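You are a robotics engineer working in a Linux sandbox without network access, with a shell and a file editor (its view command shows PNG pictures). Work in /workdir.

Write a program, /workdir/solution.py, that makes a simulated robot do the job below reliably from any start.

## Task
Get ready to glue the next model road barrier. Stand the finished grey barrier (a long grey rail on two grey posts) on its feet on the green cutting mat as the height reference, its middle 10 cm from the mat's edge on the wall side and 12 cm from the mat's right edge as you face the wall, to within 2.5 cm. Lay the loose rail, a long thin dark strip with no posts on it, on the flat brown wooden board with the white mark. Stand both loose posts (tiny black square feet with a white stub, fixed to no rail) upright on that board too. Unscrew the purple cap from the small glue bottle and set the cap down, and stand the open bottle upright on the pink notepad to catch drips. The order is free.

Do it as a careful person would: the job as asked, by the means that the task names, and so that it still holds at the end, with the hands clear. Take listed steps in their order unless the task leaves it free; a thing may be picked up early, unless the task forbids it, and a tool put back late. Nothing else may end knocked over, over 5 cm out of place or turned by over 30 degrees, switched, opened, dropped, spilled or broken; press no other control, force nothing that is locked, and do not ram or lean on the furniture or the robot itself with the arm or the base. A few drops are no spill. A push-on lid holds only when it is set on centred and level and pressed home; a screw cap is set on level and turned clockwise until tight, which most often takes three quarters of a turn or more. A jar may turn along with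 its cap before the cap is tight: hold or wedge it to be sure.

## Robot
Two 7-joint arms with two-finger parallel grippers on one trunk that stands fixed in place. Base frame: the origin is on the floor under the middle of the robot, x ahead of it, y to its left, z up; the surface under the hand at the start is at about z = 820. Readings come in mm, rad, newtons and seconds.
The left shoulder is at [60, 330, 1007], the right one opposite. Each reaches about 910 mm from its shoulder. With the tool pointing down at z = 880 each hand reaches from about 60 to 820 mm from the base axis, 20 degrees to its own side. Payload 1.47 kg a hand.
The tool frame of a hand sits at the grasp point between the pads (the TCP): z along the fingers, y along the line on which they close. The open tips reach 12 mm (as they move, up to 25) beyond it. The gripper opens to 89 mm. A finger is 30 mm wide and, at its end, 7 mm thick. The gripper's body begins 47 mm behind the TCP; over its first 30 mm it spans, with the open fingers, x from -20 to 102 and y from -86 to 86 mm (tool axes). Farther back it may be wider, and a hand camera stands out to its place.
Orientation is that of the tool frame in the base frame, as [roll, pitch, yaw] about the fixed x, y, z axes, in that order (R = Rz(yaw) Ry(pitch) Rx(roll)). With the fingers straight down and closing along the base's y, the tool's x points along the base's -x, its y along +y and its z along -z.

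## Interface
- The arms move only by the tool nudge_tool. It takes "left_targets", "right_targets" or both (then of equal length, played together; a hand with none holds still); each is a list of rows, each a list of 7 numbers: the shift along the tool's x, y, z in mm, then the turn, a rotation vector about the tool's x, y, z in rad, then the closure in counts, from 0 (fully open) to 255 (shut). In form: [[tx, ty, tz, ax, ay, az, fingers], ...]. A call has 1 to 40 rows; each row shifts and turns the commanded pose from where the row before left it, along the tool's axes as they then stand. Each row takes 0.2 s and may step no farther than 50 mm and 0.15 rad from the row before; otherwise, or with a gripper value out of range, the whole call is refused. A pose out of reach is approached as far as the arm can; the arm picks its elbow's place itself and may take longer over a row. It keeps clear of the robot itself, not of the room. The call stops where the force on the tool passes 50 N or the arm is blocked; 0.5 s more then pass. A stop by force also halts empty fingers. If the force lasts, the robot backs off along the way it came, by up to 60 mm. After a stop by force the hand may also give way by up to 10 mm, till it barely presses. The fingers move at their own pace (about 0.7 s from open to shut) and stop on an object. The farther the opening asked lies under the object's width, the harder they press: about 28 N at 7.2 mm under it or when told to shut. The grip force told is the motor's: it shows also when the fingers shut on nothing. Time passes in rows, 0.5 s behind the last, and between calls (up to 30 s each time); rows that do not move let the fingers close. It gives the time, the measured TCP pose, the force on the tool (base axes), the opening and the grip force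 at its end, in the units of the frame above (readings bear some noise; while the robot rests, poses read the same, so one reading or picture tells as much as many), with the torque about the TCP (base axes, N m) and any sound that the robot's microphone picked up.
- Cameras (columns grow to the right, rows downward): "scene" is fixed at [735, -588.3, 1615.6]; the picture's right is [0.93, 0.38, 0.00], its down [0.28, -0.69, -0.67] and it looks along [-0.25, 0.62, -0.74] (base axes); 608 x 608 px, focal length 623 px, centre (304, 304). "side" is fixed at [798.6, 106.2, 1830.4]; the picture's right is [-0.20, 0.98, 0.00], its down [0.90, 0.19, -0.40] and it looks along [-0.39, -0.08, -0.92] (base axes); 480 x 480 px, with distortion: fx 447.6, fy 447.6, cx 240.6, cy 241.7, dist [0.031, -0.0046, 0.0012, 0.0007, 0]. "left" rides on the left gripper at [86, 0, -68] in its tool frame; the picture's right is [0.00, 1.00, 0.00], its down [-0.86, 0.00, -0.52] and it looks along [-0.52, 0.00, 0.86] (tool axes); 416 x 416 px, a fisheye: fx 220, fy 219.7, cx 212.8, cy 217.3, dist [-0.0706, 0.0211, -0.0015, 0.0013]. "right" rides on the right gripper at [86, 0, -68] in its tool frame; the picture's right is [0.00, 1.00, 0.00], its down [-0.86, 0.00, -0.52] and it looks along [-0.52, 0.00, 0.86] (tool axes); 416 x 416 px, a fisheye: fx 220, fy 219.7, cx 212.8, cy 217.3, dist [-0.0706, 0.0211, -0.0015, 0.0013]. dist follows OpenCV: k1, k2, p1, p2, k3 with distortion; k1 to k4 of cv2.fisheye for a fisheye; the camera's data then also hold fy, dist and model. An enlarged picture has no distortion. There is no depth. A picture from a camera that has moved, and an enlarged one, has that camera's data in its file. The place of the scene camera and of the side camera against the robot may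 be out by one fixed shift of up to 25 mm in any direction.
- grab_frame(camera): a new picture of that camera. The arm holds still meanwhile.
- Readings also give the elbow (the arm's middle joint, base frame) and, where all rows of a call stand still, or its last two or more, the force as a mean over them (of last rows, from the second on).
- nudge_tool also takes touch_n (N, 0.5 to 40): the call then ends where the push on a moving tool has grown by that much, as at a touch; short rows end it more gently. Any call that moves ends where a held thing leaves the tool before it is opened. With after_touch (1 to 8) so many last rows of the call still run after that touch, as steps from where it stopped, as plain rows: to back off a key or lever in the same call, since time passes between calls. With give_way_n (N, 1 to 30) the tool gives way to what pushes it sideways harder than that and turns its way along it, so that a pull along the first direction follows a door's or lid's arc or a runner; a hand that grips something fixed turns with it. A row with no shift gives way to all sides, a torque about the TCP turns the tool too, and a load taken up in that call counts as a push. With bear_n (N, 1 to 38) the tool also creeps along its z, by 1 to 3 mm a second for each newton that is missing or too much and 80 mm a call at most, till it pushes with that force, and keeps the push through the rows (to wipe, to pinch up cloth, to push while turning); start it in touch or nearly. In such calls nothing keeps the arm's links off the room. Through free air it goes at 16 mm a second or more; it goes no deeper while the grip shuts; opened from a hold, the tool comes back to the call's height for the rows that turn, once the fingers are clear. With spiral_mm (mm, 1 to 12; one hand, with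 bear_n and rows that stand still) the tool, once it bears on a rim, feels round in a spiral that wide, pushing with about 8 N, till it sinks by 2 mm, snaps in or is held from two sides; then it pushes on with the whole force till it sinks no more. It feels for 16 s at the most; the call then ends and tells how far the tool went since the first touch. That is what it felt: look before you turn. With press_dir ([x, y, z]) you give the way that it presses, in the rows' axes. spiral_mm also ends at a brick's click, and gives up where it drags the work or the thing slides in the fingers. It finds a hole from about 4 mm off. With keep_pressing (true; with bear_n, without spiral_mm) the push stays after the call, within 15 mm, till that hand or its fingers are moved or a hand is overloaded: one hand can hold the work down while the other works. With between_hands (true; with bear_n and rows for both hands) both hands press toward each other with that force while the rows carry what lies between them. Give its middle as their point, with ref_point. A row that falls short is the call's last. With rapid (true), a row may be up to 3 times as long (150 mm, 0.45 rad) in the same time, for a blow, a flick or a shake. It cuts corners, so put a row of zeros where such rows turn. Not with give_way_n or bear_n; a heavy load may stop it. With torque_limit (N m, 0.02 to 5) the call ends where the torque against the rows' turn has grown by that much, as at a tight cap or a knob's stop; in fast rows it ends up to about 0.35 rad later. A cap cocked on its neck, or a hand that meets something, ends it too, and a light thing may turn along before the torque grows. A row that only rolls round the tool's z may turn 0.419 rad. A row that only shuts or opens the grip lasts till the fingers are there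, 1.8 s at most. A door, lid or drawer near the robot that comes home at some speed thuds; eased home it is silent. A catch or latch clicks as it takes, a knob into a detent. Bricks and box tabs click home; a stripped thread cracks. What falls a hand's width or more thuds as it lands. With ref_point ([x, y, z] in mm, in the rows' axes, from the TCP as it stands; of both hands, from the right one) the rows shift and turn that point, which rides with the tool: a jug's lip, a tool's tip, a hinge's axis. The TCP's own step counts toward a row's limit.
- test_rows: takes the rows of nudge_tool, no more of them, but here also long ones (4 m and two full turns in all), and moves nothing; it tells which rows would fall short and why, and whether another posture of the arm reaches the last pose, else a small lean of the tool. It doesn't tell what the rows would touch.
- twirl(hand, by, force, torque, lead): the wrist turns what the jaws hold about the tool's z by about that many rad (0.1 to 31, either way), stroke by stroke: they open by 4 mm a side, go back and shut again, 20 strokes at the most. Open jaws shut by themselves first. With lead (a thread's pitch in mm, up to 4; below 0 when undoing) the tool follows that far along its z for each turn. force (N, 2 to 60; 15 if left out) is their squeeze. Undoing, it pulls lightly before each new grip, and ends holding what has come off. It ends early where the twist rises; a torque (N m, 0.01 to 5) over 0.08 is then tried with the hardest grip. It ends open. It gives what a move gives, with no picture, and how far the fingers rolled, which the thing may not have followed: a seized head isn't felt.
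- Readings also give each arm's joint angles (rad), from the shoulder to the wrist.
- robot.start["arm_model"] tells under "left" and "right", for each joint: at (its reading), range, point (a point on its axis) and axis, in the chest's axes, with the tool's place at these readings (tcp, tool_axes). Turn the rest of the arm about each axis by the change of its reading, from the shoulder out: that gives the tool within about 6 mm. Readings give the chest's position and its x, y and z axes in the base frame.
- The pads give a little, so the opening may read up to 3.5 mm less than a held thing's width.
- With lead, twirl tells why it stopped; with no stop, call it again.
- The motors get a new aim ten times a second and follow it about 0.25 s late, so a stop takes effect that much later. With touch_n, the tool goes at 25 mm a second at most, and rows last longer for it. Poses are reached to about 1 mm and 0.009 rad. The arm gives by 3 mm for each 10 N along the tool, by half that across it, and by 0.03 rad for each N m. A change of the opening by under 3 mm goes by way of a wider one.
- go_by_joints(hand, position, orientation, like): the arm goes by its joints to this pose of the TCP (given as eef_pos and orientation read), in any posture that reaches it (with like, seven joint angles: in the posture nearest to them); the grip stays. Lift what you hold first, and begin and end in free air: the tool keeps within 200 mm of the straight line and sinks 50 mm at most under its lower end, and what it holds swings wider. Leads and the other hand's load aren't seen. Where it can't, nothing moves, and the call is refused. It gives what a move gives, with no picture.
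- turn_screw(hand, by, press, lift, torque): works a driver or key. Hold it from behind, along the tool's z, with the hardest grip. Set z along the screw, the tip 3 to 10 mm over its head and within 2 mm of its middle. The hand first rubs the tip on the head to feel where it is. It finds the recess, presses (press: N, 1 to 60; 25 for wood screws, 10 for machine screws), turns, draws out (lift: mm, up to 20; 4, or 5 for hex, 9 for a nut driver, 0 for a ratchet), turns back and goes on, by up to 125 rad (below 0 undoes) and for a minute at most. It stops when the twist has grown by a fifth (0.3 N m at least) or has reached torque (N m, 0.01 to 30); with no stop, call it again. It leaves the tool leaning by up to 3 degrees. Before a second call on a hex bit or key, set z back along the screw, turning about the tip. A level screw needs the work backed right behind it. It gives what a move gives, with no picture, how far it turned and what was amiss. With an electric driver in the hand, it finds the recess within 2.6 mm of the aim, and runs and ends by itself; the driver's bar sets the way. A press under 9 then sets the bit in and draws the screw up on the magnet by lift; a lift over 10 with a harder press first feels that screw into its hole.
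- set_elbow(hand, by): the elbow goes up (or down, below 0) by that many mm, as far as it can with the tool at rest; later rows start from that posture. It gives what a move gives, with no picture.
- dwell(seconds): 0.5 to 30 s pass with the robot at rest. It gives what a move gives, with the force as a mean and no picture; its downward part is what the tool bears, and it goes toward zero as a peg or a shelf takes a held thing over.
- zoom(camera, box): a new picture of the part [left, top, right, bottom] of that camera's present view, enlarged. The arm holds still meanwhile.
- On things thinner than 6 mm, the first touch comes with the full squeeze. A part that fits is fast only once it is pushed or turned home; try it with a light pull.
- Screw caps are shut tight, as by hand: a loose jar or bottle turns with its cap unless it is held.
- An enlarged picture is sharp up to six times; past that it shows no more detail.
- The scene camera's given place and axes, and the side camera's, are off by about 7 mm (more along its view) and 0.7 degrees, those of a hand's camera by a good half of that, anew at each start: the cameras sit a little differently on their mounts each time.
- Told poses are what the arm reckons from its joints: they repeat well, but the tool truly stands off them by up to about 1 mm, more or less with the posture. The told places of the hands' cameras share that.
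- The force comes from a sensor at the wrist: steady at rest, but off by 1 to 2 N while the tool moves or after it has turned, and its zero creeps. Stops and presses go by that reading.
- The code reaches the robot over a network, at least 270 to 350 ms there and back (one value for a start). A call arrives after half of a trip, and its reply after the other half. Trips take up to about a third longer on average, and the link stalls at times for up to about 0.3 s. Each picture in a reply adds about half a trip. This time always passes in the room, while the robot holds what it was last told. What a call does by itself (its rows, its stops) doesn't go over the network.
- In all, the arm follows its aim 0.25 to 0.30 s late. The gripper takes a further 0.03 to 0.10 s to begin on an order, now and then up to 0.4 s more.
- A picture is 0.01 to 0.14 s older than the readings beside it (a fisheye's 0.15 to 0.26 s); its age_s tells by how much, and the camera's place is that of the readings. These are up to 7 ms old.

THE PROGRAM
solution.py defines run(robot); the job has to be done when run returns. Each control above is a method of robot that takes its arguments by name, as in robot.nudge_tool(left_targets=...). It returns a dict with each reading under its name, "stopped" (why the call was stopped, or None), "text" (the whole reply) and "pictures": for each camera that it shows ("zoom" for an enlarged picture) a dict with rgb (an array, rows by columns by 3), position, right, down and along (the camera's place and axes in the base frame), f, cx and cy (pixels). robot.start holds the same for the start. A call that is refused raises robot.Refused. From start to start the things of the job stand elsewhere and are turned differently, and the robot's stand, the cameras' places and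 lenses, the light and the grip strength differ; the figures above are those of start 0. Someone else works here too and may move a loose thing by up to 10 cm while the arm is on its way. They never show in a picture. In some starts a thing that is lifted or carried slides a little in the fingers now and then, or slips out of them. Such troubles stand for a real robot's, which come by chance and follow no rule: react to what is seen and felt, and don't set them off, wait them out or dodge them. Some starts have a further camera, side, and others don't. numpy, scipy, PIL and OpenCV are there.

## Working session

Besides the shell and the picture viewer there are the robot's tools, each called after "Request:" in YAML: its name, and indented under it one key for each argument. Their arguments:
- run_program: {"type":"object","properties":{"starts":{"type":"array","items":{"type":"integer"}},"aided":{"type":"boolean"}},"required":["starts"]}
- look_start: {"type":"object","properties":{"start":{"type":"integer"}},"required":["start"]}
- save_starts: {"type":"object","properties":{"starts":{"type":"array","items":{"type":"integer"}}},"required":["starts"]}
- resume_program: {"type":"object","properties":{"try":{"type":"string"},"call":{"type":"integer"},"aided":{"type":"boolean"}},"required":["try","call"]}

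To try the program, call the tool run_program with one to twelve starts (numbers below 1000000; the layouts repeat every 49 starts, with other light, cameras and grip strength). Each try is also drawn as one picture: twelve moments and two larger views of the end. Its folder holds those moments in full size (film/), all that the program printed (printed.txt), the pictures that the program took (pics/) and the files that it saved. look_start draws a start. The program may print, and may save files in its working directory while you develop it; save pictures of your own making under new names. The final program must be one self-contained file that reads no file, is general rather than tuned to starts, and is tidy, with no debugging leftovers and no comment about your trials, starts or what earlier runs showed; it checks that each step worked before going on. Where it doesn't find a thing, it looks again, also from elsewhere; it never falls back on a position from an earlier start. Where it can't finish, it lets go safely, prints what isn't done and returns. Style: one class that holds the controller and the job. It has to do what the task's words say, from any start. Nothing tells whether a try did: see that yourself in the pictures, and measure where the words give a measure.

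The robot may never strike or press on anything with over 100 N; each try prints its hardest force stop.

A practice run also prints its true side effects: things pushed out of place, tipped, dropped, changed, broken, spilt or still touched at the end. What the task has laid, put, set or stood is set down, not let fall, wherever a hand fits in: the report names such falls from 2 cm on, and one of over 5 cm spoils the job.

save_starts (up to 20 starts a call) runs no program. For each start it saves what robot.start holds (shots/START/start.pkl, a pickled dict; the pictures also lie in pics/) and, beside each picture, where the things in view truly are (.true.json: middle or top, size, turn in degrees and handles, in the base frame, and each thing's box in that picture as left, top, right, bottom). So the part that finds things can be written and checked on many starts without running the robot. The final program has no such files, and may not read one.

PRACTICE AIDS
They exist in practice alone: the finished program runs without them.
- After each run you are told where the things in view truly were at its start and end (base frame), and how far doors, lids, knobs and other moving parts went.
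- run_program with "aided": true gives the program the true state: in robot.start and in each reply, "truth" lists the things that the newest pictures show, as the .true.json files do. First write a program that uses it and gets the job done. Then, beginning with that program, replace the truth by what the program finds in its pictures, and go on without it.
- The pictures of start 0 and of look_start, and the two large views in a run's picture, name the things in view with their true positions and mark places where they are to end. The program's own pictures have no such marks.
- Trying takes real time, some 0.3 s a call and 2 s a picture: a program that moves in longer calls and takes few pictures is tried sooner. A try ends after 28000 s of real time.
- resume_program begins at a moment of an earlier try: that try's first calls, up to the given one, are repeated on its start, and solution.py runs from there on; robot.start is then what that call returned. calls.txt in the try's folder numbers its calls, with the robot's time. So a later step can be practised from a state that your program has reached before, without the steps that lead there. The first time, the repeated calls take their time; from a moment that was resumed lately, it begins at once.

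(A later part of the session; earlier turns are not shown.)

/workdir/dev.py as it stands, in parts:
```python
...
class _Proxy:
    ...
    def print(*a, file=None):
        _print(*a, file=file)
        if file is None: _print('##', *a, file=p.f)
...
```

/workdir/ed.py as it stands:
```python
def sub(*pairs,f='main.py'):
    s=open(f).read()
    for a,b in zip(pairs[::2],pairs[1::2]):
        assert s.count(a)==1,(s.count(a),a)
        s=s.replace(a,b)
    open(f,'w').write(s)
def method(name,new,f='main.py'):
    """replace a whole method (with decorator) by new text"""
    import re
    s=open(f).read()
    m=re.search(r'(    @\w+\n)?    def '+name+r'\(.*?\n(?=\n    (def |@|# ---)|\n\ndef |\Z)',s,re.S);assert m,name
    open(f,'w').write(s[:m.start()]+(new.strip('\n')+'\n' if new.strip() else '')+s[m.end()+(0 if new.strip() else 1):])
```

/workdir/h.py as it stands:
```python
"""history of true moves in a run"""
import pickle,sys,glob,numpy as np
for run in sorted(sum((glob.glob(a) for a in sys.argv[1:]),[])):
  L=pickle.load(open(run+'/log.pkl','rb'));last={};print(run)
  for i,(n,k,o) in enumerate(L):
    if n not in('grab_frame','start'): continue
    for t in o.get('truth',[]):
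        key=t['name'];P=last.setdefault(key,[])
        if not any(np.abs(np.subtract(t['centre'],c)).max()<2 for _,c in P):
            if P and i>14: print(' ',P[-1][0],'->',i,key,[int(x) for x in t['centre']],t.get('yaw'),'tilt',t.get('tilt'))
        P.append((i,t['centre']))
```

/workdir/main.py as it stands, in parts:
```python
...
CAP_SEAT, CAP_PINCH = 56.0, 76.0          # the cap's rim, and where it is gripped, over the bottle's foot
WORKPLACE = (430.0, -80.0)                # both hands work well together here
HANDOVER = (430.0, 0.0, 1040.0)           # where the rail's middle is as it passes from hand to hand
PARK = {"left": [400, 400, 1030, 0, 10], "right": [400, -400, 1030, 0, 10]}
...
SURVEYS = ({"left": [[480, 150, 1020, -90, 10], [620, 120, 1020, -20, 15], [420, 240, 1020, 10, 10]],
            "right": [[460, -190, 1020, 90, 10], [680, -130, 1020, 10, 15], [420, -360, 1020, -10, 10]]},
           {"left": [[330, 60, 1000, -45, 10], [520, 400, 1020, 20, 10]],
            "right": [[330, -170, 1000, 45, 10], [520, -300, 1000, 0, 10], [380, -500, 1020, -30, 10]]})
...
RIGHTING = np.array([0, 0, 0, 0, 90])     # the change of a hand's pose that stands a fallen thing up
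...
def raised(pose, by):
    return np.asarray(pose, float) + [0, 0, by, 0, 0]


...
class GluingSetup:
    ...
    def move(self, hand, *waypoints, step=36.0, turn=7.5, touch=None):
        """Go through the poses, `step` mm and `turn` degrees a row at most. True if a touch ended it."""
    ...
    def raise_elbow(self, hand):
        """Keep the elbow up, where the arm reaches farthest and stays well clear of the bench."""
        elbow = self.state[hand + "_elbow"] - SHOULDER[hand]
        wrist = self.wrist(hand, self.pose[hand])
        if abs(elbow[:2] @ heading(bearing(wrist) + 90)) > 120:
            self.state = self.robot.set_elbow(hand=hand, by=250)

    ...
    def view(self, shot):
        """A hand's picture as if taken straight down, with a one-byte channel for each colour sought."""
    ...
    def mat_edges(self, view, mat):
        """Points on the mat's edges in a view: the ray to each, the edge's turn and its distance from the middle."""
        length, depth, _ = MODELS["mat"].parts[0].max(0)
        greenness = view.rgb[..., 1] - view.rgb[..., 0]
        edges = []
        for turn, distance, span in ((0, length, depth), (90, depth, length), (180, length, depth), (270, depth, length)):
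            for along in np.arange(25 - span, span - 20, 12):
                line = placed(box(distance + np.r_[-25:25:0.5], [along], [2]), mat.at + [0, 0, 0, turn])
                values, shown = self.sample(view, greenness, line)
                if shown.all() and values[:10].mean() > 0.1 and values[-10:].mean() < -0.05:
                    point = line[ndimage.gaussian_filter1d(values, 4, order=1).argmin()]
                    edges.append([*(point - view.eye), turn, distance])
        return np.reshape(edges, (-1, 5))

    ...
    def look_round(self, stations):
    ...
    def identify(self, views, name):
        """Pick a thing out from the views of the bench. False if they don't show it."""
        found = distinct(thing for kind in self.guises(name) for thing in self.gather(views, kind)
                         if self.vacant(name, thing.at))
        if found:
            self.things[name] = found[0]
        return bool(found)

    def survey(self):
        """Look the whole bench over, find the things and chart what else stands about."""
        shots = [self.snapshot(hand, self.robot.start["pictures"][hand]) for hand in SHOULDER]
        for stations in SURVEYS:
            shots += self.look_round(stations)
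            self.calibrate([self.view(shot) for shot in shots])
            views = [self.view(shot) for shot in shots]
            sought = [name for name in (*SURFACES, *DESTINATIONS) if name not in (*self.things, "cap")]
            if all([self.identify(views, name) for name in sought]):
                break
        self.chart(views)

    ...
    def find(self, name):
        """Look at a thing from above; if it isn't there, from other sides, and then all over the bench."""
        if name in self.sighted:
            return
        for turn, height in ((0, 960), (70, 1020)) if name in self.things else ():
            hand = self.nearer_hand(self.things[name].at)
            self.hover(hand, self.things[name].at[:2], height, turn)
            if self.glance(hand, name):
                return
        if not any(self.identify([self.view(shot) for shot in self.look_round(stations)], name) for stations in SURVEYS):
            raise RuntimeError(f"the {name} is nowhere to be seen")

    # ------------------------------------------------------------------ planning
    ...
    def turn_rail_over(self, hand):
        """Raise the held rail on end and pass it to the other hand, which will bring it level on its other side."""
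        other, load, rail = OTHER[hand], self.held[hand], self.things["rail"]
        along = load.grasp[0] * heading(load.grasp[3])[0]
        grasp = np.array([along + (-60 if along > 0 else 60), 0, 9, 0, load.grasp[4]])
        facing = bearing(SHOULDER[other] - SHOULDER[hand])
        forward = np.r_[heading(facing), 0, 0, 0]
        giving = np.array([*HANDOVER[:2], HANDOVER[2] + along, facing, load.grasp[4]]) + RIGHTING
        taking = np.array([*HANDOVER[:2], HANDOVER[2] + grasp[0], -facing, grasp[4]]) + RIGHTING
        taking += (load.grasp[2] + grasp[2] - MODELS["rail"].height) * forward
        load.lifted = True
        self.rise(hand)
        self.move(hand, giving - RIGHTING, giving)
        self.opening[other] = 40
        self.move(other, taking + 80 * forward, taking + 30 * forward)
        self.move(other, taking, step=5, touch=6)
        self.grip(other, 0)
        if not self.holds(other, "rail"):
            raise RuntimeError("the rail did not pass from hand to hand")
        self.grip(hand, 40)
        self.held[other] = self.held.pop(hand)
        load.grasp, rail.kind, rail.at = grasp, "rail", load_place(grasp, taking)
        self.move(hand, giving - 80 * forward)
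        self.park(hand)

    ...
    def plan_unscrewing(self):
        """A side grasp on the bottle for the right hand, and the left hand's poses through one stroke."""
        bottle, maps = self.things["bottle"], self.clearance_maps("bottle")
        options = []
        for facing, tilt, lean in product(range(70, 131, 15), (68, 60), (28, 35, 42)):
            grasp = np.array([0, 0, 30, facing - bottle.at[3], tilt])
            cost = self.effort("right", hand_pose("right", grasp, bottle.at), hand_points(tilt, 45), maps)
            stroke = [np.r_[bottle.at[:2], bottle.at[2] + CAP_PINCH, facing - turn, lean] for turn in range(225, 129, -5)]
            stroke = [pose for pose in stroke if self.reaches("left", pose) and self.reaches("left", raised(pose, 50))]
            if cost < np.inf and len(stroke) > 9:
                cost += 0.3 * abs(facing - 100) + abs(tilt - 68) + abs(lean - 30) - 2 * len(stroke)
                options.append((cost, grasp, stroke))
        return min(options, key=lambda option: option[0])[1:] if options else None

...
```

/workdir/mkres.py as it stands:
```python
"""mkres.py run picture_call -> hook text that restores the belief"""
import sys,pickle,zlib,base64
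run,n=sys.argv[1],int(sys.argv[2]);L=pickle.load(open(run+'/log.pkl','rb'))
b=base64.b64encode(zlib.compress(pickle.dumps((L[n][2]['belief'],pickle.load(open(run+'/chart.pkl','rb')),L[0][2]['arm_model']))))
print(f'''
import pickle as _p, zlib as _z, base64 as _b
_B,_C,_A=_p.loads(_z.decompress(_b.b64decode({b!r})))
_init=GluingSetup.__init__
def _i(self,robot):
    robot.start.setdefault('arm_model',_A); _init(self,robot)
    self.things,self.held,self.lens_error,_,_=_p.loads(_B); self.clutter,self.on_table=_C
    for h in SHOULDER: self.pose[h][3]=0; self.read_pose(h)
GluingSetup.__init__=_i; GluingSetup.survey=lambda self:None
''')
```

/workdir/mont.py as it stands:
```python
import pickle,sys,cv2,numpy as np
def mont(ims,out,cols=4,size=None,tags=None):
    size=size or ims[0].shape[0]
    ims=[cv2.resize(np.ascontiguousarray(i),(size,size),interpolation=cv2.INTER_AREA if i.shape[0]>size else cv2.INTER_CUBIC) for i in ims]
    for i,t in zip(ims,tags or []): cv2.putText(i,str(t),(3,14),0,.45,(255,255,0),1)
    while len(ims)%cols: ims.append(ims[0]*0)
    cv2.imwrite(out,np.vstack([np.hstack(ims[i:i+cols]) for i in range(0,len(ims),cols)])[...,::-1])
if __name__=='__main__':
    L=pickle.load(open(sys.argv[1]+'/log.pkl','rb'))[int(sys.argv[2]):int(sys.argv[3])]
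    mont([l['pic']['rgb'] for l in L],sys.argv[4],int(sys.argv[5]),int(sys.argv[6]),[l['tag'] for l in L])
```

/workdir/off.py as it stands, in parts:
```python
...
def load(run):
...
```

```bash
cd /workdir && python3 h.py 'runs/025_*' | grep rail; grep -E -A3 "turn_rail" runs/025_start172/trace.txt | cut -c1-170 | head -40; python3 - <<'E'
from off import *
L=pickle.load(open('runs/025_start172/log.pkl','rb'))
for n,(nm,k,o) in enumerate(L):
    if nm=='nudge_tool' and o['stopped'] and 'as was asked' not in o['stopped']:
        for h in('left','right'): print(n,h,o[h+'_eef_pos'],o[h+'_elbow'],o[h+'_joint angles'])
E
```

```text
  34 -> 59 barrier rail [628, 32, 825] -95.0 tilt 180
  65 -> 85 barrier rail [461, -2, 893] 89.0 tilt 4
  85 -> 92 barrier rail [461, -2, 831] 89.0 tilt 0
42 445 rail rise<turn_rail_over r 5  [436.5, 148.2, 999.9, 84.8, 15.0] F [0.1, -0.2, -0.5] w 10.4 28.2  
43 450 rail turn_rail_over<put_in_place r 17  [430.0, -0.1, 1075.1, 90.0, 105.0] F [0.6, -2.0, -0.6] w 10.4 27.6  
44 455 rail turn_rail_over<put_in_place l 20  [430.7, 48.9, 1013.0, -89.9, 104.8] F [0.2, 0.2, -1.9] w 40.0 0.1  ['the left forearm leant on something, up to 17 N']
45 456 rail turn_rail_over<put_in_place l 6 T [433.6, 47.3, 1010.4, -88.9, 104.2] F [0.2, 0.0, 0.0] w 40.0 0.0 stopped in row 3 (left hand): the arm was blocked (forearm 
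## Trouble: stopped in row 3 (left hand): the arm was blocked (forearm on something outside); the commanded pose is now the measured one
46 461  park<let_go l 18  [402.9, 400.5, 1029.8, -0.3, 10.0] F [-1.2, 0.0, 0.7] w 40.0 0.1  ['the left forearm leant on something, up to 27 N', 'hardest press of base, tr
47 464  carry<deliver r 12  [430.5, -0.8, 1076.0, 90.0, 15.0] F [-0.1, 0.0, 0.8] w 10.4 27.5  ['hardest press of base, trunk or arm so far: 57 N']
--
73 520 rail rise<turn_rail_over r 5  [629.4, 28.8, 999.8, 84.8, 14.8] F [0.2, -0.4, -0.1] w 10.4 27.7  ['hardest press of base, trunk or arm so far: 57 N']
74 524 rail turn_rail_over<put_in_place r 18  [429.8, -0.3, 1039.5, 90.0, 105.3] F [0.5, -1.9, -0.9] w 10.4 27.7  ['hardest press of base, trunk or arm so far: 57 N']
75 529 rail turn_rail_over<put_in_place l 20  [428.3, 48.1, 1100.6, -90.4, 105.0] F [-0.2, 0.0, 0.3] w 40.0 0.1  ['hardest press of base, trunk or arm so far: 57 N']
76 532 rail turn_rail_over<put_in_place l 6 T [428.8, 18.7, 1100.6, -90.3, 105.0] F [0.0, 0.0, 0.1] w 40.0 0.0  ['hardest press of base, trunk or arm so far: 57 N']
77 533 rail grip<turn_rail_over l 2  [428.6, 18.7, 1100.5, -90.3, 105.0] F [0.7, 0.0, -0.2] w 10.4 27.9  ['hardest press of base, trunk or arm so far: 57 N']
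78 535 rail grip<turn_rail_over r 2  [429.1, -0.1, 1039.8, 89.8, 105.2] F [0.8, -2.1, -0.6] w 40.0 0.0  ['hardest press of base, trunk or arm so far: 57 N']
79 536 rail turn_rail_over<put_in_place r 3  [429.0, -79.7, 1039.9, 89.7, 105.2] F [0.9, -1.9, -0.7] w 40.0 0.2  ['hardest press of base, trunk or arm so far: 57 N']
80 541 rail park<turn_rail_over r 18  [397.5, -399.7, 1027.9, -0.2, 10.0] F [0.0, 0.1, -0.6] w 40.0 0.0  ['hardest press of base, trunk or arm so far: 57 N']
81 544 rail carry<deliver l 12  [428.4, 18.6, 1100.7, -90.5, 15.2] F [-0.7, 0.0, 1.3] w 10.4 27.9  ['hardest press of base, trunk or arm so far: 57 N']
82 545 rail carry<deliver l 1  [428.2, 19.0, 1120.2, -90.6, 15.3] F [-0.8, 0.3, 1.5] w 10.4 27.8  ['hardest press of base, trunk or arm so far: 57 N']
83 550 rail carry<deliver l 16  [448.8, -34.1, 902.6, -90.5, 15.2] F [-0.7, 0.0, 1.2] w 10.4 28.3  ['hardest press of base, trunk or arm so far: 57 N']
45 left [433.4, 60.9, 1007.0] [165.0, 596.0, 923.8] [1.765, -1.836, -1.691, 2.592, 0.04, 0.347, -1.785]
45 right [429.4, -14.8, 1071.8] [123.9, -312.0, 1296.9] [0.62, 0.052, -0.438, 2.461, 1.883, 1.695, -2.51]
127 left [397.9, 399.2, 1044.2] [-62.9, 468.0, 1239.9] [0.674, -0.806, -0.646, 2.377, -0.496, 1.306, 0.253]
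127 right [419.6, -3.6, 882.3] [103.8, -234.0, 1285.0] [-1.628, -0.216, 2.334, 2.11, 0.201, 0.888, -0.044]
```

```bash
cd /workdir && python3 - <<'E'
from off import *
L=pickle.load(open('runs/025_start172/log.pkl','rb'))
for n in(43,44,74,75,76,81):
    o=L[n][2];print(n,*[x for h in('left','right') for x in(o[h+'_elbow'],np.array(o[h+'_joint angles']))])
print(np.array(L[0][2]['arm_model']['left']['range']).T)
import glob
lo=[]
for r in glob.glob('runs/01[4-9]_*')+glob.glob('runs/02[0-4]_*'):
    L=pickle.load(open(r+'/log.pkl','rb'));lo.append(min((o[h+'_elbow'][2],r,n,h) for n,(_,_,o) in enumerate(L) if 'left_elbow' in o for h in('left','right')))
print(sorted(lo)[:5])
E
grep -l "leant" runs/0*/trace.txt; head -c 1500 kin.py
```

```text
43 [-71.0, 375.1, 1270.9] [ 0.2 -0.6 -0.3  2.4 -0.2  1.2 -0. ] [123.9, -312.0, 1296.9] [ 0.6  0.1 -0.4  2.5  1.9  1.7 -2.5]
44 [164.1, 596.1, 923.1] [ 1.8 -1.8 -1.7  2.6  0.   0.4 -1.8] [123.9, -312.0, 1296.9] [ 0.6  0.1 -0.4  2.5  1.9  1.7 -2.5]
74 [-64.8, 336.1, 1277.0] [-0.  -0.6 -0.2  2.4 -0.1  1.2 -0.2] [153.0, -307.9, 1288.9] [ 0.3  0.1 -0.1  2.5  1.9  1.7 -2.6]
75 [180.9, 600.1, 972.1] [ 1.8 -1.7 -1.4  2.6  0.3  0.3 -1.7] [151.9, -308.0, 1289.0] [ 0.3  0.1 -0.1  2.5  1.9  1.7 -2.6]
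76 [209.8, 583.9, 968.0] [ 1.9 -1.7 -1.4  2.6  0.3  0.2 -1.7] [151.9, -308.0, 1289.0] [ 0.3  0.1 -0.1  2.5  1.9  1.7 -2.6]
81 [105.2, 360.0, 1300.0] [ 1.7 -0.2 -0.9  1.8  0.   1.3 -0.9] [-27.9, -207.1, 1263.9] [-0.8 -0.7  0.4  2.4  0.4  1.2 -0.5]
[[-3.1 -2.  -3.1 -0.1 -3.1 -1.7 -3.1]
 [ 3.1  2.1  3.1  3.2  3.1  3.1  3.1]]
[(987.0, 'runs/017_start67', 51, 'right'), (990.0, 'runs/020_start57', 154, 'left'), (1003.9, 'runs/018_start20', 40, 'right'), (1005.0, 'runs/015_start58', 36, 'right'), (1016.0, 'runs/020_start51', 76, 'right')]
runs/025_start172/trace.txt
import numpy as np,pickle
from scipy.spatial.transform import Rotation as Rot
from scipy.optimize import least_squares
from scipy.spatial import cKDTree
from base import down,project
M=pickle.load(open('shots/0/start.pkl','rb'))['arm_model']
def fk(h,q):
    m=M[h];R=np.eye(3);t=np.zeros(3);pts=[]
    for a,p,d in zip(m['axis'],m['point'],np.array(q)-m['at']):
        a=np.array(a);p=np.array(p);pts.append(R@p+t)
        Q=Rot.from_rotvec(a/np.linalg.norm(a)*d).as_matrix()
        t=t+R@(p-Q@p);R=R@Q
    o=np.array([0,0,1007.])
    return R@m['tcp']+t+o,R@np.array(m['tool_axes']).T,np.array(pts)+o
def ik(h,p,R,q0,w=1.0):
    rg=np.array(M[h]['range'])
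    def f(q):
        P,Q,_=fk(h,q);return np.r_[P-p,200*Rot.from_matrix(Q@R.T).as_rotvec(),w*q[2],0.1*(q-q0)]
    r=least_squares(f,np.clip(q0,rg[:,0]+.06,rg[:,1]-.06),bounds=(rg[:,0]+.05,rg[:,1]-.05))
    return r.x,np.linalg.norm(r.fun[:6])
def box(lo,hi,s=4):
    g=np.stack(np.meshgrid(*[np.linspace(a,b,max(2,int((b-a)/s)+1)) for a,b in zip(lo,hi)],indexing='ij'),-1).reshape(-1,3)
    return g[(np.isclose(g,lo)|np.isclose(g,hi)).any(1)]
def hand(w):
    tip=12+np.sqrt(55**2-(35.465-(88.7-w)/2)**2)-42.04
    f=np.vstack([box([-15,w/2,tip-38],[15,w/2+7,tip]),box([-16,w/2,tip-68],[16,w/2+22,tip-38]),box([-7,w/2+10,tip-100],[7,w/2+46,tip-70])])
    b=box([-1,-50,-140],[1,50,-47],4);b=np.vstack([b*[k,1,1] for k in np.linspace(0,1,7)]);b[:,0]*=20+(-47-b[:,2])*.16
    c=box([-12]*3,[12]*3)@Rot.from_euler('y',-31,degrees=True).as_ma
```

```bash
cd /workdir && python3 - <<'E'
from ed import *
sub('''        self.move(hand, giving - RIGHTING, giving)
        self.opening[other] = 40
        self.move(other, taking + 80 * forward, taking + 30 * forward)
        self.move(other, taking, step=5, touch=6)
''','''        self.opening[other] = 40
        for arm, pose in ((hand, giving), (other, taking + 150 * forward)):
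            self.move(arm, pose - RIGHTING)
            self.raise_elbow(arm)
            self.move(arm, pose)
        self.move(other, taking, step=5, touch=6)
''','(430.0, 0.0, 1040.0)','(430.0, 0.0, 1100.0)')
E
grep -A7 "test drop rail" runs/022_start73/trace.txt | cut -c1-60
(cat main.py; python3 mkres.py runs/022_start73 179; cat dev.py) > solution.py
```

```text
## Trouble: test drop rail
175 393  set_down<let_go l 3  [493.4, 100.3, 911.6, -90.0, 1
176 394  rise<park l 3  [493.7, 99.8, 999.6, -90.0, 15.0] F 
177 398  park<let_go l 13  [400.0, 400.7, 1029.7, -0.0, 10.1
178 401 rail fly<hover l 10  [479.2, 147.2, 960.1, -23.6, 15
179 rail grab_frame left glance<find
180 404 rail fly<hover l 5  [472.3, 225.4, 960.3, -14.2, 14.
181 rail grab_frame left gauge_rail<put_in_place
```

Request:
resume_program:
  try: "022_start73"
  call: 177
  aided: true

```text
start 73: the program ran to its end; ended at 638 s after 114 calls; force stops 0; side effects: none; picture: runs/026_start73/film.png
truly, at the start (base frame, mm): grey model barrier middle [404.0, -125.0, 829.0], turned -90.0 degrees; cutting mat middle [765.0, 50.0, 821.0], turned -90.0 degrees; barrier rail middle [430.0, 330.0, 852.0], turned -90.0 degrees; diorama base board middle [532.0, 123.0, 824.0], turned 93.0 degrees; super glue bottle middle [530.0, -110.0, 862.0], turned -90.0 degrees; sticky notes middle [456.0, -383.0, 825.0], turned 47.0 degrees; barrier post middle [379.0, 146.0, 829.0], turned -169.0 degrees; barrier post middle [451.0, 75.0, 829.0], turned 43.0 degrees; super glue cap middle [530.0, -110.0, 892.0], turned -90.0 degrees; sanding block middle [430.0, 330.0, 835.0], turned 0.0 degrees; pigment dish middle [650.0, -240.0, 826.0], turned -90.0 degrees
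truly, at the end (base frame, mm): grey model barrier middle [813.0, -55.0, 832.0], turned -150.0 degrees; cutting mat middle [765.0, 50.0, 821.0], turned -90.0 degrees; barrier rail middle [505.0, 124.0, 831.0], turned 93.0 degrees; diorama base board middle [532.0, 123.0, 824.0], turned 93.0 degrees; super glue bottle middle [457.0, -384.0, 872.0], turned -57.0 degrees; sticky notes middle [456.0, -383.0, 825.0], turned 47.0 degrees; barrier post middle [560.0, 43.0, 838.0], turned -147.0 degrees; barrier post middle [550.0, 205.0, 838.0], turned 63.0 degrees; sanding block middle [430.0, 330.0, 835.0], turned 0.0 degrees; primer spray button middle [680.0, -535.0, 972.0], slid to -0.0 (shut 0.0, open 3.0); rusty model barrier middle [650.0, 510.0, 829.0], turned -90.0 degrees; primer can middle [680.0, -535.0, 891.0], turned -90.0 degrees; scouring sponge middle [680.0, -430.0, 836.0]; pigment dish middle [650.0, -240.0, 826.0], turned -90.0 degrees; super glue cap middle [450.0, -88.0, 836.0], turned 104.0 degrees; black pigment brush middle [730.0, -345.0, 825.0], turned 0.0 degrees
truly, parts that move: primer spray button slides from 0 (shut) to 3 (open) mm: -0 at the start, -0 to -0 on the way, -0 at the end; height gauge head slides from 0 (shut) to 95 (open) mm: 60 at the start, 60 to 60 on the way, 60 at the end
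Everything is in its place.
```

```bash
cd /workdir && python3 h.py 'runs/026_*' | grep rail; cat > el.py <<'E'
from off import *
r=glob.glob(sys.argv[1])[0];L=pickle.load(open(r+'/log.pkl','rb'))
for l in open(r+'/trace.txt'):
    if 'turn_rail_over' in l: n=int(l.split()[0]);o=L[n][2];print(n,l.split()[4],o['left_elbow'],o['right_elbow'],o['stopped'])
E
python3 el.py 'runs/026_*'
```

```text
  35 -> 55 barrier rail [505, 125, 871] 93.0 tilt 0
  55 -> 64 barrier rail [505, 124, 831] 93.0 tilt 0
41 l [107.0, 443.0, 1278.0] [-70.2, -363.9, 1273.1] None
42 l [105.2, 331.1, 1301.2] [-70.2, -363.9, 1273.1] None
43 l [233.0, 571.0, 986.1] [-70.2, -363.9, 1273.1] None
44 r [233.1, 571.0, 987.0] [29.0, -387.1, 1297.0] None
45 r [233.1, 571.0, 987.0] [80.1, -546.0, 1210.9] None
46 r [233.1, 571.0, 987.0] [162.8, -515.0, 1216.1] None
47 r [233.2, 571.0, 986.1] [162.8, -515.0, 1216.1] None
48 l [233.2, 571.0, 986.1] [162.8, -515.0, 1216.1] None
49 l [154.9, 612.0, 988.9] [162.8, -515.0, 1216.1] None
50 l [-66.1, 329.1, 1277.0] [162.8, -515.0, 1216.1] None
```

```bash
cd /workdir && python3 - <<'E'
from ed import *
sub('''            self.move(arm, pose - RIGHTING)
            self.raise_elbow(arm)
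            self.move(arm, pose)
''','''            for stage in np.linspace(pose - RIGHTING, pose, 4):
                self.move(arm, stage)
                self.raise_elbow(arm)
''')
E
(cat main.py; python3 mkres.py runs/022_start73 179; echo "DESTINATIONS={'rail':'board'}"; cat dev.py) > solution.py
```

```text
(no output)
```

Request:
resume_program:
  try: "022_start73"
  call: 177
  aided: true

```text
start 73: the program ran to its end; ended at 494 s after 45 calls; force stops 0; side effects: super glue/cap tipped; picture: runs/027_start73/film.png
truly, at the start (base frame, mm): grey model barrier middle [404.0, -125.0, 829.0], turned -90.0 degrees; cutting mat middle [765.0, 50.0, 821.0], turned -90.0 degrees; barrier rail middle [430.0, 330.0, 852.0], turned -90.0 degrees; diorama base board middle [532.0, 123.0, 824.0], turned 93.0 degrees; super glue bottle middle [530.0, -110.0, 862.0], turned -90.0 degrees; sticky notes middle [456.0, -383.0, 825.0], turned 47.0 degrees; barrier post middle [379.0, 146.0, 829.0], turned -169.0 degrees; barrier post middle [451.0, 75.0, 829.0], turned 43.0 degrees; super glue cap middle [530.0, -110.0, 892.0], turned -90.0 degrees; sanding block middle [430.0, 330.0, 835.0], turned 0.0 degrees; pigment dish middle [650.0, -240.0, 826.0], turned -90.0 degrees
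truly, at the end (base frame, mm): grey model barrier middle [813.0, -55.0, 832.0], turned -150.0 degrees; cutting mat middle [765.0, 50.0, 821.0], turned -90.0 degrees; barrier rail middle [505.0, 125.0, 831.0], turned 93.0 degrees; diorama base board middle [532.0, 123.0, 824.0], turned 93.0 degrees; super glue bottle middle [457.0, -384.0, 872.0], turned -57.0 degrees; sticky notes middle [456.0, -383.0, 825.0], turned 47.0 degrees; barrier post middle [379.0, 146.0, 829.0], turned -169.0 degrees; barrier post middle [451.0, 75.0, 829.0], turned 43.0 degrees; sanding block middle [430.0, 330.0, 835.0], turned 0.0 degrees; primer spray button middle [680.0, -535.0, 972.0], slid to -0.0 (shut 0.0, open 3.0); rusty model barrier middle [650.0, 510.0, 829.0], turned -90.0 degrees; primer can middle [680.0, -535.0, 891.0], turned -90.0 degrees; scouring sponge middle [680.0, -430.0, 836.0]; super glue cap middle [430.0, -101.0, 830.0], turned -118.0 degrees; pigment dish middle [650.0, -240.0, 826.0], turned -90.0 degrees; black pigment brush middle [730.0, -345.0, 825.0], turned 0.0 degrees
truly, parts that move: primer spray button slides from 0 (shut) to 3 (open) mm: -0 at the start, -0 to -0 on the way, -0 at the end
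Everything is in its place.
```

```bash
cd /workdir && python3 el.py 'runs/027_*'
```

```text
14 l [103.0, 436.0, 1282.0] [-55.9, -285.9, 1276.9] None
15 l [104.1, 330.9, 1300.9] [-55.9, -285.9, 1276.9] None
16 l [113.0, 458.0, 1270.0] [-55.9, -285.9, 1276.9] None
17 turn_rail_over<put_in_place [69.0, 403.3, 1294.9] [-55.9, -285.9, 1276.9] None
18 l [86.9, 470.0, 1267.9] [-55.9, -285.9, 1276.9] None
19 turn_rail_over<put_in_place [48.9, 399.9, 1296.0] [-55.9, -285.9, 1276.9] None
20 l [91.1, 356.0, 1301.8] [-57.0, -285.9, 1277.0] None
21 r [91.1, 356.0, 1301.8] [16.0, -336.1, 1300.9] None
22 r [91.1, 356.0, 1301.8] [5.9, -353.1, 1299.0] None
23 r [91.1, 356.0, 1301.8] [40.9, -357.8, 1302.9] None
24 r [91.1, 356.0, 1301.8] [133.9, -342.0, 1295.0] None
25 r [91.1, 356.0, 1301.8] [122.2, -318.9, 1298.1] None
26 r [91.1, 356.0, 1301.8] [122.2, -318.9, 1298.1] None
27 l [91.1, 356.0, 1301.8] [122.2, -318.9, 1298.1] None
28 l [77.1, 379.9, 1300.0] [122.2, -318.9, 1298.1] None
29 l [-42.9, 244.9, 1273.0] [122.2, -318.9, 1298.1] None
```

```bash
cd /workdir && python3 - <<'E'
from ed import *
sub('''        for turn, distance, span in ((0, length, depth), (90, depth, length), (180, length, depth), (270, depth, length)):
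''','''        for turn in range(0, 360, 90):
            distance, span = (depth, length) if turn % 180 else (length, depth)
''',
'''        if not any(self.identify([self.view(shot) for shot in self.look_round(stations)], name) for stations in SURVEYS):
            raise RuntimeError(f"the {name} is nowhere to be seen")
''','''        for stations in SURVEYS:
            if self.identify([self.view(shot) for shot in self.look_round(stations)], name):
                return
        raise RuntimeError(f"the {name} is nowhere to be seen")
''',
'''            stroke = [np.r_[bottle.at[:2], bottle.at[2] + CAP_PINCH, facing - turn, lean] for turn in range(225, 129, -5)]
''','''            stroke = [raised([*bottle.at[:3], facing - turn, lean], CAP_PINCH) for turn in range(225, 129, -5)]
''')
E
awk 'length>120{print FILENAME": "FNR": "length}' main.py; python3 -m pyflakes main.py 2>&1 | head; cp main.py my/main_v9.py; cat main.py dev.py > solution.py
```

```text
python3.13: No module named pyflakes
```

Request:
run_program:
  starts: [99,100,101,102,104,106,108,110]
  aided: true

```text
start 99: the program ran to its end; ended at 401 s after 180 calls; force stops 0; side effects: none; picture: runs/028_start99/film.png
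truly, at the start (base frame, mm): grey model barrier middle [431.0, -81.0, 829.0], turned -90.0 degrees; cutting mat middle [815.0, 0.0, 821.0], turned -90.0 degrees; barrier rail middle [480.0, 280.0, 852.0], turned -90.0 degrees; diorama base board middle [570.0, 59.0, 824.0], turned 78.0 degrees; super glue bottle middle [580.0, -160.0, 862.0], turned -90.0 degrees; sticky notes middle [596.0, -437.0, 825.0], turned -94.0 degrees; barrier post middle [426.0, 56.0, 829.0], turned -65.0 degrees; barrier post middle [470.0, 0.0, 829.0], turned -90.0 degrees; super glue cap middle [580.0, -160.0, 892.0], turned -90.0 degrees; sanding block middle [480.0, 280.0, 835.0], turned 0.0 degrees
truly, at the end (base frame, mm): grey model barrier middle [865.0, -105.0, 832.0], turned -150.0 degrees; cutting mat middle [815.0, 0.0, 821.0], turned -90.0 degrees; barrier rail middle [545.0, 65.0, 831.0], turned -102.0 degrees; diorama base board middle [570.0, 59.0, 824.0], turned 78.0 degrees; super glue bottle middle [598.0, -437.0, 872.0], turned -93.0 degrees; sticky notes middle [596.0, -437.0, 825.0], turned -94.0 degrees; barrier post middle [546.0, -9.0, 840.0], turned -45.0 degrees; barrier post middle [607.0, 132.0, 838.0], turned -103.0 degrees; sanding block middle [480.0, 280.0, 835.0], turned 0.0 degrees; rusty model barrier middle [700.0, 460.0, 829.0], turned -90.0 degrees; super glue cap middle [513.0, -111.0, 836.0], turned -133.0 degrees; primer spray button middle [730.0, -585.0, 972.0], slid to -0.0 (shut 0.0, open 3.0); pigment dish middle [700.0, -290.0, 826.0], turned -90.0 degrees; scouring sponge middle [730.0, -480.0, 836.0]; primer can middle [730.0, -585.0, 891.0], turned -90.0 degrees
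truly, parts that move: primer spray button slides from 0 (shut) to 3 (open) mm: -0 at the start, -0 to -0 on the way, -0 at the end
Trouble: the second post slipped out of the fingers
Trouble: the left hand fell short of its aim
Everything is in its place.

start 100: the program ran to its end; ended at 440 s after 205 calls; force stops 0; side effects: none; picture: runs/028_start100/film.png
truly, at the start (base frame, mm): grey model barrier middle [364.0, -155.0, 829.0], turned -90.0 degrees; cutting mat middle [715.0, 0.0, 821.0], turned -90.0 degrees; barrier rail middle [380.0, 280.0, 852.0], turned -90.0 degrees; diorama base board middle [490.0, 50.0, 824.0], turned -90.0 degrees; super glue bottle middle [480.0, -160.0, 862.0], turned -90.0 degrees; sticky notes middle [460.0, -260.0, 825.0], turned -168.0 degrees; barrier post middle [314.0, 82.0, 829.0], turned -95.0 degrees; barrier post middle [315.0, -52.0, 829.0], turned -125.0 degrees; super glue cap middle [480.0, -160.0, 892.0], turned -90.0 degrees; sanding block middle [380.0, 280.0, 835.0], turned 0.0 degrees; pigment dish middle [600.0, -290.0, 826.0], turned -90.0 degrees; brown paint dish middle [690.0, -290.0, 826.0], turned -90.0 degrees; red paint brush middle [680.0, -360.0, 825.0], turned 0.0 degrees; scouring sponge middle [630.0, -480.0, 836.0]; primer spray button middle [630.0, -585.0, 972.0], slid to -0.0 (shut 0.0, open 3.0); glued barrier rail middle [690.0, 59.0, 836.0], turned -106.0 degrees
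truly, at the end (base frame, mm): grey model barrier middle [762.0, -105.0, 832.0], turned -120.0 degrees; cutting mat middle [715.0, 0.0, 821.0], turned -90.0 degrees; barrier rail middle [461.0, 50.0, 831.0], turned -90.0 degrees; diorama base board middle [489.0, 50.0, 824.0], turned -90.0 degrees; super glue bottle middle [460.0, -260.0, 872.0], turned -97.0 degrees; sticky notes middle [460.0, -260.0, 825.0], turned -168.0 degrees; barrier post middle [497.0, 139.0, 838.0], turned -119.0 degrees; barrier post middle [507.0, -29.0, 838.0], turned -151.0 degrees; sanding block middle [380.0, 280.0, 835.0], turned 0.0 degrees; rusty model barrier middle [600.0, 460.0, 829.0], turned -90.0 degrees; pigment dish middle [600.0, -290.0, 826.0], turned -90.0 degrees; scouring sponge middle [630.0, -480.0, 836.0]; primer can middle [630.0, -585.0, 891.0], turned -90.0 degrees; super glue cap middle [387.0, -110.0, 836.0], turned -165.0 degrees; black pigment brush middle [680.0, -395.0, 825.0], turned 0.0 degrees; red paint brush middle [680.0, -360.0, 825.0], turned 0.0 degrees
truly, parts that move: primer spray button slides from 0 (shut) to 3 (open) mm: -0 at the start, -0 to -0 on the way, -0 at the end; height gauge head slides from 0 (shut) to 95 (open) mm: 60 at the start, 60 to 60 on the way, 60 at the end
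Everything is in its place.

start 101: the program ran to its end; ended at 396 s after 185 calls; force stops 0; side effects: none; picture: runs/028_start101/film.png
truly, at the start (base frame, mm): grey model barrier middle [317.0, -162.0, 829.0], turned -90.0 degrees; cutting mat middle [715.0, 50.0, 821.0], turned -90.0 degrees; barrier rail middle [380.0, 330.0, 852.0], turned -90.0 degrees; diorama base board middle [490.0, 100.0, 824.0], turned -90.0 degrees; super glue bottle middle [480.0, -110.0, 862.0], turned -90.0 degrees; sticky notes middle [412.0, -349.0, 825.0], turned -34.0 degrees; barrier post middle [328.0, 97.0, 829.0], turned -12.0 degrees; barrier post middle [396.0, 46.0, 829.0], turned -155.0 degrees; super glue cap middle [480.0, -110.0, 892.0], turned -90.0 degrees; pigment dish middle [600.0, -240.0, 826.0], turned -90.0 degrees; brown paint dish middle [690.0, -240.0, 826.0], turned -90.0 degrees; sanding block middle [380.0, 330.0, 835.0], turned 0.0 degrees; scouring sponge middle [630.0, -430.0, 836.0]; red paint brush middle [680.0, -310.0, 825.0], turned 0.0 degrees; primer spray button middle [630.0, -535.0, 972.0], slid to -0.0 (shut 0.0, open 3.0); black pigment brush middle [680.0, -345.0, 825.0], turned 0.0 degrees
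truly, at the end (base frame, mm): grey model barrier middle [765.0, -55.0, 832.0], turned -150.0 degrees; cutting mat middle [715.0, 50.0, 821.0], turned -90.0 degrees; barrier rail middle [463.0, 102.0, 831.0], turned -90.0 degrees; diorama base board middle [490.0, 100.0, 824.0], turned -90.0 degrees; super glue bottle middle [413.0, -349.0, 872.0], turned -93.0 degrees; sticky notes middle [412.0, -349.0, 825.0], turned -34.0 degrees; barrier post middle [513.0, 19.0, 838.0], turned -30.0 degrees; barrier post middle [503.0, 181.0, 838.0], turned -179.0 degrees; sanding block middle [380.0, 330.0, 835.0], turned 0.0 degrees; primer spray button middle [630.0, -535.0, 972.0], slid to -0.0 (shut 0.0, open 3.0); primer can middle [630.0, -535.0, 891.0], turned -90.0 degrees; rusty model barrier middle [600.0, 510.0, 829.0], turned -90.0 degrees; scouring sponge middle [630.0, -430.0, 836.0]; pigment dish middle [600.0, -240.0, 826.0], turned -90.0 degrees; pencil middle [690.0, 315.0, 824.0], turned 2.0 degrees; black pigment brush middle [680.0, -345.0, 825.0], turned 0.0 degrees
truly, parts that move: primer spray button slides from 0 (shut) to 3 (open) mm: -0 at the start, -0 to -0 on the way, -0 at the end; height gauge head slides from 0 (shut) to 95 (open) mm: 60 at the start, 60 to 60 on the way, 60 at the end
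Trouble: the first post is not where it was
Everything is in its place.

start 102: the program ran to its end; ended at 416 s after 184 calls; force stops 0; side effects: none; picture: runs/028_start102/film.png
truly, at the start (base frame, mm): grey model barrier middle [360.0, -166.0, 829.0], turned -90.0 degrees; cutting mat middle [715.0, 0.0, 821.0], turned -90.0 degrees; barrier rail middle [380.0, 280.0, 852.0], turned -90.0 degrees; diorama base board middle [490.0, 50.0, 824.0], turned -90.0 degrees; super glue bottle middle [480.0, -160.0, 862.0], turned -90.0 degrees; sticky notes middle [402.0, -477.0, 825.0], turned 12.0 degrees; barrier post middle [319.0, 88.0, 829.0], turned -137.0 degrees; barrier post middle [412.0, -79.0, 829.0], turned -57.0 degrees; super glue cap middle [480.0, -160.0, 892.0], turned -90.0 degrees; sanding block middle [380.0, 280.0, 835.0], turned 0.0 degrees; glued barrier rail middle [690.0, 59.0, 836.0], turned -106.0 degrees; glued barrier post middle [680.0, -9.0, 832.0], turned -100.0 degrees; glued barrier post middle [716.0, 125.0, 832.0], turned -106.0 degrees
truly, at the end (base frame, mm): grey model barrier middle [765.0, -106.0, 832.0], turned -120.0 degrees; cutting mat middle [715.0, 0.0, 821.0], turned -90.0 degrees; barrier rail middle [464.0, 50.0, 831.0], turned -90.0 degrees; diorama base board middle [490.0, 50.0, 824.0], turned -90.0 degrees; super glue bottle middle [405.0, -477.0, 872.0], turned -91.0 degrees; sticky notes middle [402.0, -477.0, 825.0], turned 12.0 degrees; barrier post middle [512.0, 129.0, 838.0], turned -120.0 degrees; barrier post middle [511.0, -29.0, 838.0], turned -60.0 degrees; sanding block middle [380.0, 280.0, 835.0], turned 0.0 degrees; rusty model barrier middle [600.0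, 460.0, 829.0], turned -90.0 degrees; primer spray button middle [630.0, -585.0, 972.0], slid to -0.0 (shut 0.0, open 3.0); pigment dish middle [600.0, -290.0, 826.0], turned -90.0 degrees; scouring sponge middle [630.0, -480.0, 836.0]; primer can middle [630.0, -585.0, 891.0], turned -90.0 degrees; black pigment brush middle [680.0, -395.0, 825.0], turned 0.0 degrees; red paint brush middle [680.0, -360.0, 825.0], turned 0.0 degrees
truly, parts that move: primer spray button slides from 0 (shut) to 3 (open) mm: -0 at the start, -0 to -0 on the way, -0 at the end; height gauge head slides from 0 (shut) to 95 (open) mm: 60 at the start, 60 to 60 on the way, 60 at the end
Everything is in its place.

start 104: the program ran to its end; ended at 378 s after 182 calls; force stops 0; side effects: none; picture: runs/028_start104/film.png
truly, at the start (base frame, mm): grey model barrier middle [471.0, -257.0, 829.0], turned -90.0 degrees; cutting mat middle [765.0, 50.0, 821.0], turned -90.0 degrees; barrier rail middle [430.0, 330.0, 852.0], turned -90.0 degrees; diorama base board middle [540.0, 100.0, 824.0], turned -90.0 degrees; super glue bottle middle [530.0, -110.0, 862.0], turned -90.0 degrees; sticky notes middle [546.0, -330.0, 825.0], turned -122.0 degrees; barrier post middle [458.0, 132.0, 829.0], turned 35.0 degrees; barrier post middle [381.0, 48.0, 829.0], turned -124.0 degrees; super glue cap middle [530.0, -110.0, 892.0], turned -90.0 degrees; sanding block middle [430.0, 330.0, 835.0], turned 0.0 degrees; pigment dish middle [650.0, -240.0, 826.0], turned -90.0 degrees
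truly, at the end (base frame, mm): grey model barrier middle [815.0, -57.0, 832.0], turned -150.0 degrees; cutting mat middle [765.0, 50.0, 821.0], turned -90.0 degrees; barrier rail middle [514.0, 101.0, 831.0], turned -90.0 degrees; diorama base board middle [540.0, 100.0, 824.0], turned -90.0 degrees; super glue bottle middle [547.0, -330.0, 872.0], turned -91.0 degrees; sticky notes middle [546.0, -330.0, 825.0], turned -122.0 degrees; barrier post middle [559.0, 180.0, 838.0], turned 60.0 degrees; barrier post middle [561.0, 21.0, 838.0], turned -119.0 degrees; sanding block middle [430.0, 330.0, 835.0], turned 0.0 degrees; primer spray button middle [680.0, -535.0, 972.0], slid to -0.0 (shut 0.0, open 3.0); rusty model barrier middle [650.0, 510.0, 829.0], turned -90.0 degrees; primer can middle [680.0, -535.0, 891.0], turned -90.0 degrees; scouring sponge middle [680.0, -430.0, 836.0]; pigment dish middle [650.0, -240.0, 826.0], turned -90.0 degrees; super glue cap middle [450.0, -62.0, 836.0], turned -164.0 degrees; pencil middle [740.0, 315.0, 824.0], turned 2.0 degrees
truly, parts that move: primer spray button slides from 0 (shut) to 3 (open) mm: -0 at the start, -0 to -0 on the way, -0 at the end
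Everything is in its place.

start 106: the program ran to its end; ended at 389 s after 179 calls; force stops 0; side effects: none; picture: runs/028_start106/film.png
truly, at the start (base frame, mm): grey model barrier middle [486.0, -206.0, 829.0], turned -90.0 degrees; cutting mat middle [765.0, 0.0, 821.0], turned -90.0 degrees; barrier rail middle [430.0, 280.0, 852.0], turned -90.0 degrees; diorama base board middle [531.0, 78.0, 824.0], turned -104.0 degrees; super glue bottle middle [530.0, -160.0, 862.0], turned -90.0 degrees; sticky notes middle [466.0, -451.0, 825.0], turned -56.0 degrees; barrier post middle [354.0, 59.0, 829.0], turned 94.0 degrees; barrier post middle [384.0, -11.0, 829.0], turned 172.0 degrees; super glue cap middle [530.0, -160.0, 892.0], turned -90.0 degrees; sanding block middle [430.0, 280.0, 835.0], turned 0.0 degrees; pigment dish middle [650.0, -290.0, 826.0], turned -90.0 degrees; glued barrier rail middle [740.0, 59.0, 836.0], turned -106.0 degrees; glued barrier post middle [730.0, -9.0, 832.0], turned -100.0 degrees
truly, at the end (base frame, mm): grey model barrier middle [816.0, -107.0, 832.0], turned -151.0 degrees; cutting mat middle [765.0, 0.0, 821.0], turned -90.0 degrees; barrier rail middle [505.0, 86.0, 831.0], turned -104.0 degrees; diorama base board middle [531.0, 78.0, 824.0], turned -104.0 degrees; super glue bottle middle [467.0, -451.0, 872.0], turned -95.0 degrees; sticky notes middle [466.0, -451.0, 825.0], turned -56.0 degrees; barrier post middle [531.0, -5.0, 838.0], turned 76.0 degrees; barrier post middle [571.0, 150.0, 838.0], turned 166.0 degrees; sanding block middle [430.0, 280.0, 835.0], turned 0.0 degrees; rusty model barrier middle [650.0, 460.0, 829.0], turned -90.0 degrees; primer spray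 button middle [680.0, -585.0, 972.0], slid to -0.0 (shut 0.0, open 3.0); pigment dish middle [650.0, -290.0, 826.0], turned -90.0 degrees; scouring sponge middle [680.0, -480.0, 836.0]; primer can middle [680.0, -585.0, 891.0], turned -90.0 degrees; super glue cap middle [465.0, -95.0, 836.0], turned -110.0 degrees; black pigment brush middle [730.0, -395.0, 825.0], turned 0.0 degrees
truly, parts that move: primer spray button slides from 0 (shut) to 3 (open) mm: -0 at the start, -0 to -0 on the way, -0 at the end; height gauge head slides from 0 (shut) to 95 (open) mm: 60 at the start, 60 to 60 on the way, 60 at the end
Everything is in its place.

start 108: the program ran to its end; ended at 408 s after 183 calls; force stops 0; side effects: none; picture: runs/028_start108/film.png
truly, at the start (base frame, mm): grey model barrier middle [378.0, -275.0, 829.0], turned -90.0 degrees; cutting mat middle [765.0, 0.0, 821.0], turned -90.0 degrees; barrier rail middle [430.0, 280.0, 852.0], turned -90.0 degrees; diorama base board middle [521.0, 101.0, 824.0], turned -93.0 degrees; super glue bottle middle [530.0, -160.0, 862.0], turned -90.0 degrees; sticky notes middle [565.0, -498.0, 825.0], turned -84.0 degrees; barrier post middle [365.0, 22.0, 829.0], turned 25.0 degrees; barrier post middle [378.0, -68.0, 829.0], turned 37.0 degrees; super glue cap middle [530.0, -160.0, 892.0], turned -90.0 degrees; sanding block middle [430.0, 280.0, 835.0], turned 0.0 degrees
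truly, at the end (base frame, mm): grey model barrier middle [817.0, -104.0, 832.0], turned -150.0 degrees; cutting mat middle [765.0, 0.0, 821.0], turned -90.0 degrees; barrier rail middle [493.0, 102.0, 831.0], turned -93.0 degrees; diorama base board middle [521.0, 101.0, 824.0], turned -93.0 degrees; super glue bottle middle [566.0, -496.0, 872.0], turned -63.0 degrees; sticky notes middle [565.0, -498.0, 825.0], turned -84.0 degrees; barrier post middle [549.0, 180.0, 838.0], turned 57.0 degrees; barrier post middle [538.0, 21.0, 838.0], turned 29.0 degrees; sanding block middle [430.0, 280.0, 835.0], turned 0.0 degrees; rusty model barrier middle [650.0, 460.0, 829.0], turned -90.0 degrees; primer spray button middle [680.0, -585.0, 972.0], slid to -0.0 (shut 0.0, open 3.0); pigment dish middle [650.0, -290.0, 826.0], turned -90.0 degrees; scouring sponge middle [680.0, -480.0, 836.0]; primer can middle [680.0, -585.0, 891.0], turned -90.0 degrees; super glue cap middle [531.0, -78.0, 836.0], turned -80.0 degrees; black pigment brush middle [730.0, -395.0, 825.0], turned 0.0 degrees
truly, parts that move: primer spray button slides from 0 (shut) to 3 (open) mm: -0 at the start, -0 to -0 on the way, -0 at the end; height gauge head slides from 0 (shut) to 95 (open) mm: 60 at the start, 60 to 60 on the way, 60 at the end
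Everything is in its place.

start 110: the program ran to its end; ended at 418 s after 198 calls; force stops 0; side effects: none; picture: runs/028_start110/film.png
truly, at the start (base frame, mm): grey model barrier middle [396.0, -287.0, 829.0], turned -90.0 degrees; cutting mat middle [715.0, -50.0, 821.0], turned -90.0 degrees; barrier rail middle [380.0, 230.0, 852.0], turned -90.0 degrees; diorama base board middle [490.0, 0.0, 824.0], turned -90.0 degrees; super glue bottle middle [480.0, -210.0, 862.0], turned -90.0 degrees; sticky notes middle [401.0, -455.0, 825.0], turned 16.0 degrees; barrier post middle [314.0, 43.0, 829.0], turned -98.0 degrees; barrier post middle [411.0, -105.0, 829.0], turned -72.0 degrees; super glue cap middle [480.0, -210.0, 892.0], turned -90.0 degrees; sanding block middle [380.0, 230.0, 835.0], turned 0.0 degrees; pigment dish middle [600.0, -340.0, 826.0], turned -90.0 degrees; glued barrier rail middle [690.0, 9.0, 836.0], turned -106.0 degrees; glued barrier post middle [680.0, -59.0, 832.0], turned -100.0 degrees; glued barrier post middle [716.0, 75.0, 832.0], turned -106.0 degrees; brown paint dish middle [690.0, -340.0, 826.0], turned -90.0 degrees; pencil middle [690.0, 215.0, 824.0], turned 2.0 degrees
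truly, at the end (base frame, mm): grey model barrier middle [767.0, -157.0, 832.0], turned -110.0 degrees; cutting mat middle [715.0, -50.0, 821.0], turned -90.0 degrees; barrier rail middle [464.0, 1.0, 831.0], turned -90.0 degrees; diorama base board middle [490.0, 0.0, 824.0], turned -90.0 degrees; super glue bottle middle [402.0, -455.0, 872.0], turned -85.0 degrees; sticky notes middle [401.0, -455.0, 825.0], turned 16.0 degrees; barrier post middle [512.0, 78.0, 838.0], turned -120.0 degrees; barrier post middle [510.0, -80.0, 838.0], turned -60.0 degrees; sanding block middle [380.0, 230.0, 835.0], turned 0.0 degrees; rusty model barrier middle [600.0, 410.0, 829.0], turned -90.0 degrees; super glue cap middle [407.0, -177.0, 836.0], turned -119.0 degrees; pigment dish middle [600.0, -340.0, 826.0], turned -90.0 degrees; scouring sponge middle [630.0, -530.0, 836.0]; primer spray button middle [630.0, -635.0, 972.0], slid to -0.0 (shut 0.0, open 3.0); primer can middle [630.0, -635.0, 891.0], turned -90.0 degrees; red paint brush middle [680.0, -410.0, 825.0], turned 0.0 degrees
truly, parts that move: primer spray button slides from 0 (shut) to 3 (open) mm: -0 at the start, -0 to -0 on the way, -0 at the end; height gauge head slides from 0 (shut) to 95 (open) mm: 60 at the start, 60 to 60 on the way, 60 at the end
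Trouble: stopped in row 7 (right hand): the held thing left the tool; the commanded pose is now the measured one
Everything is in its place.
```

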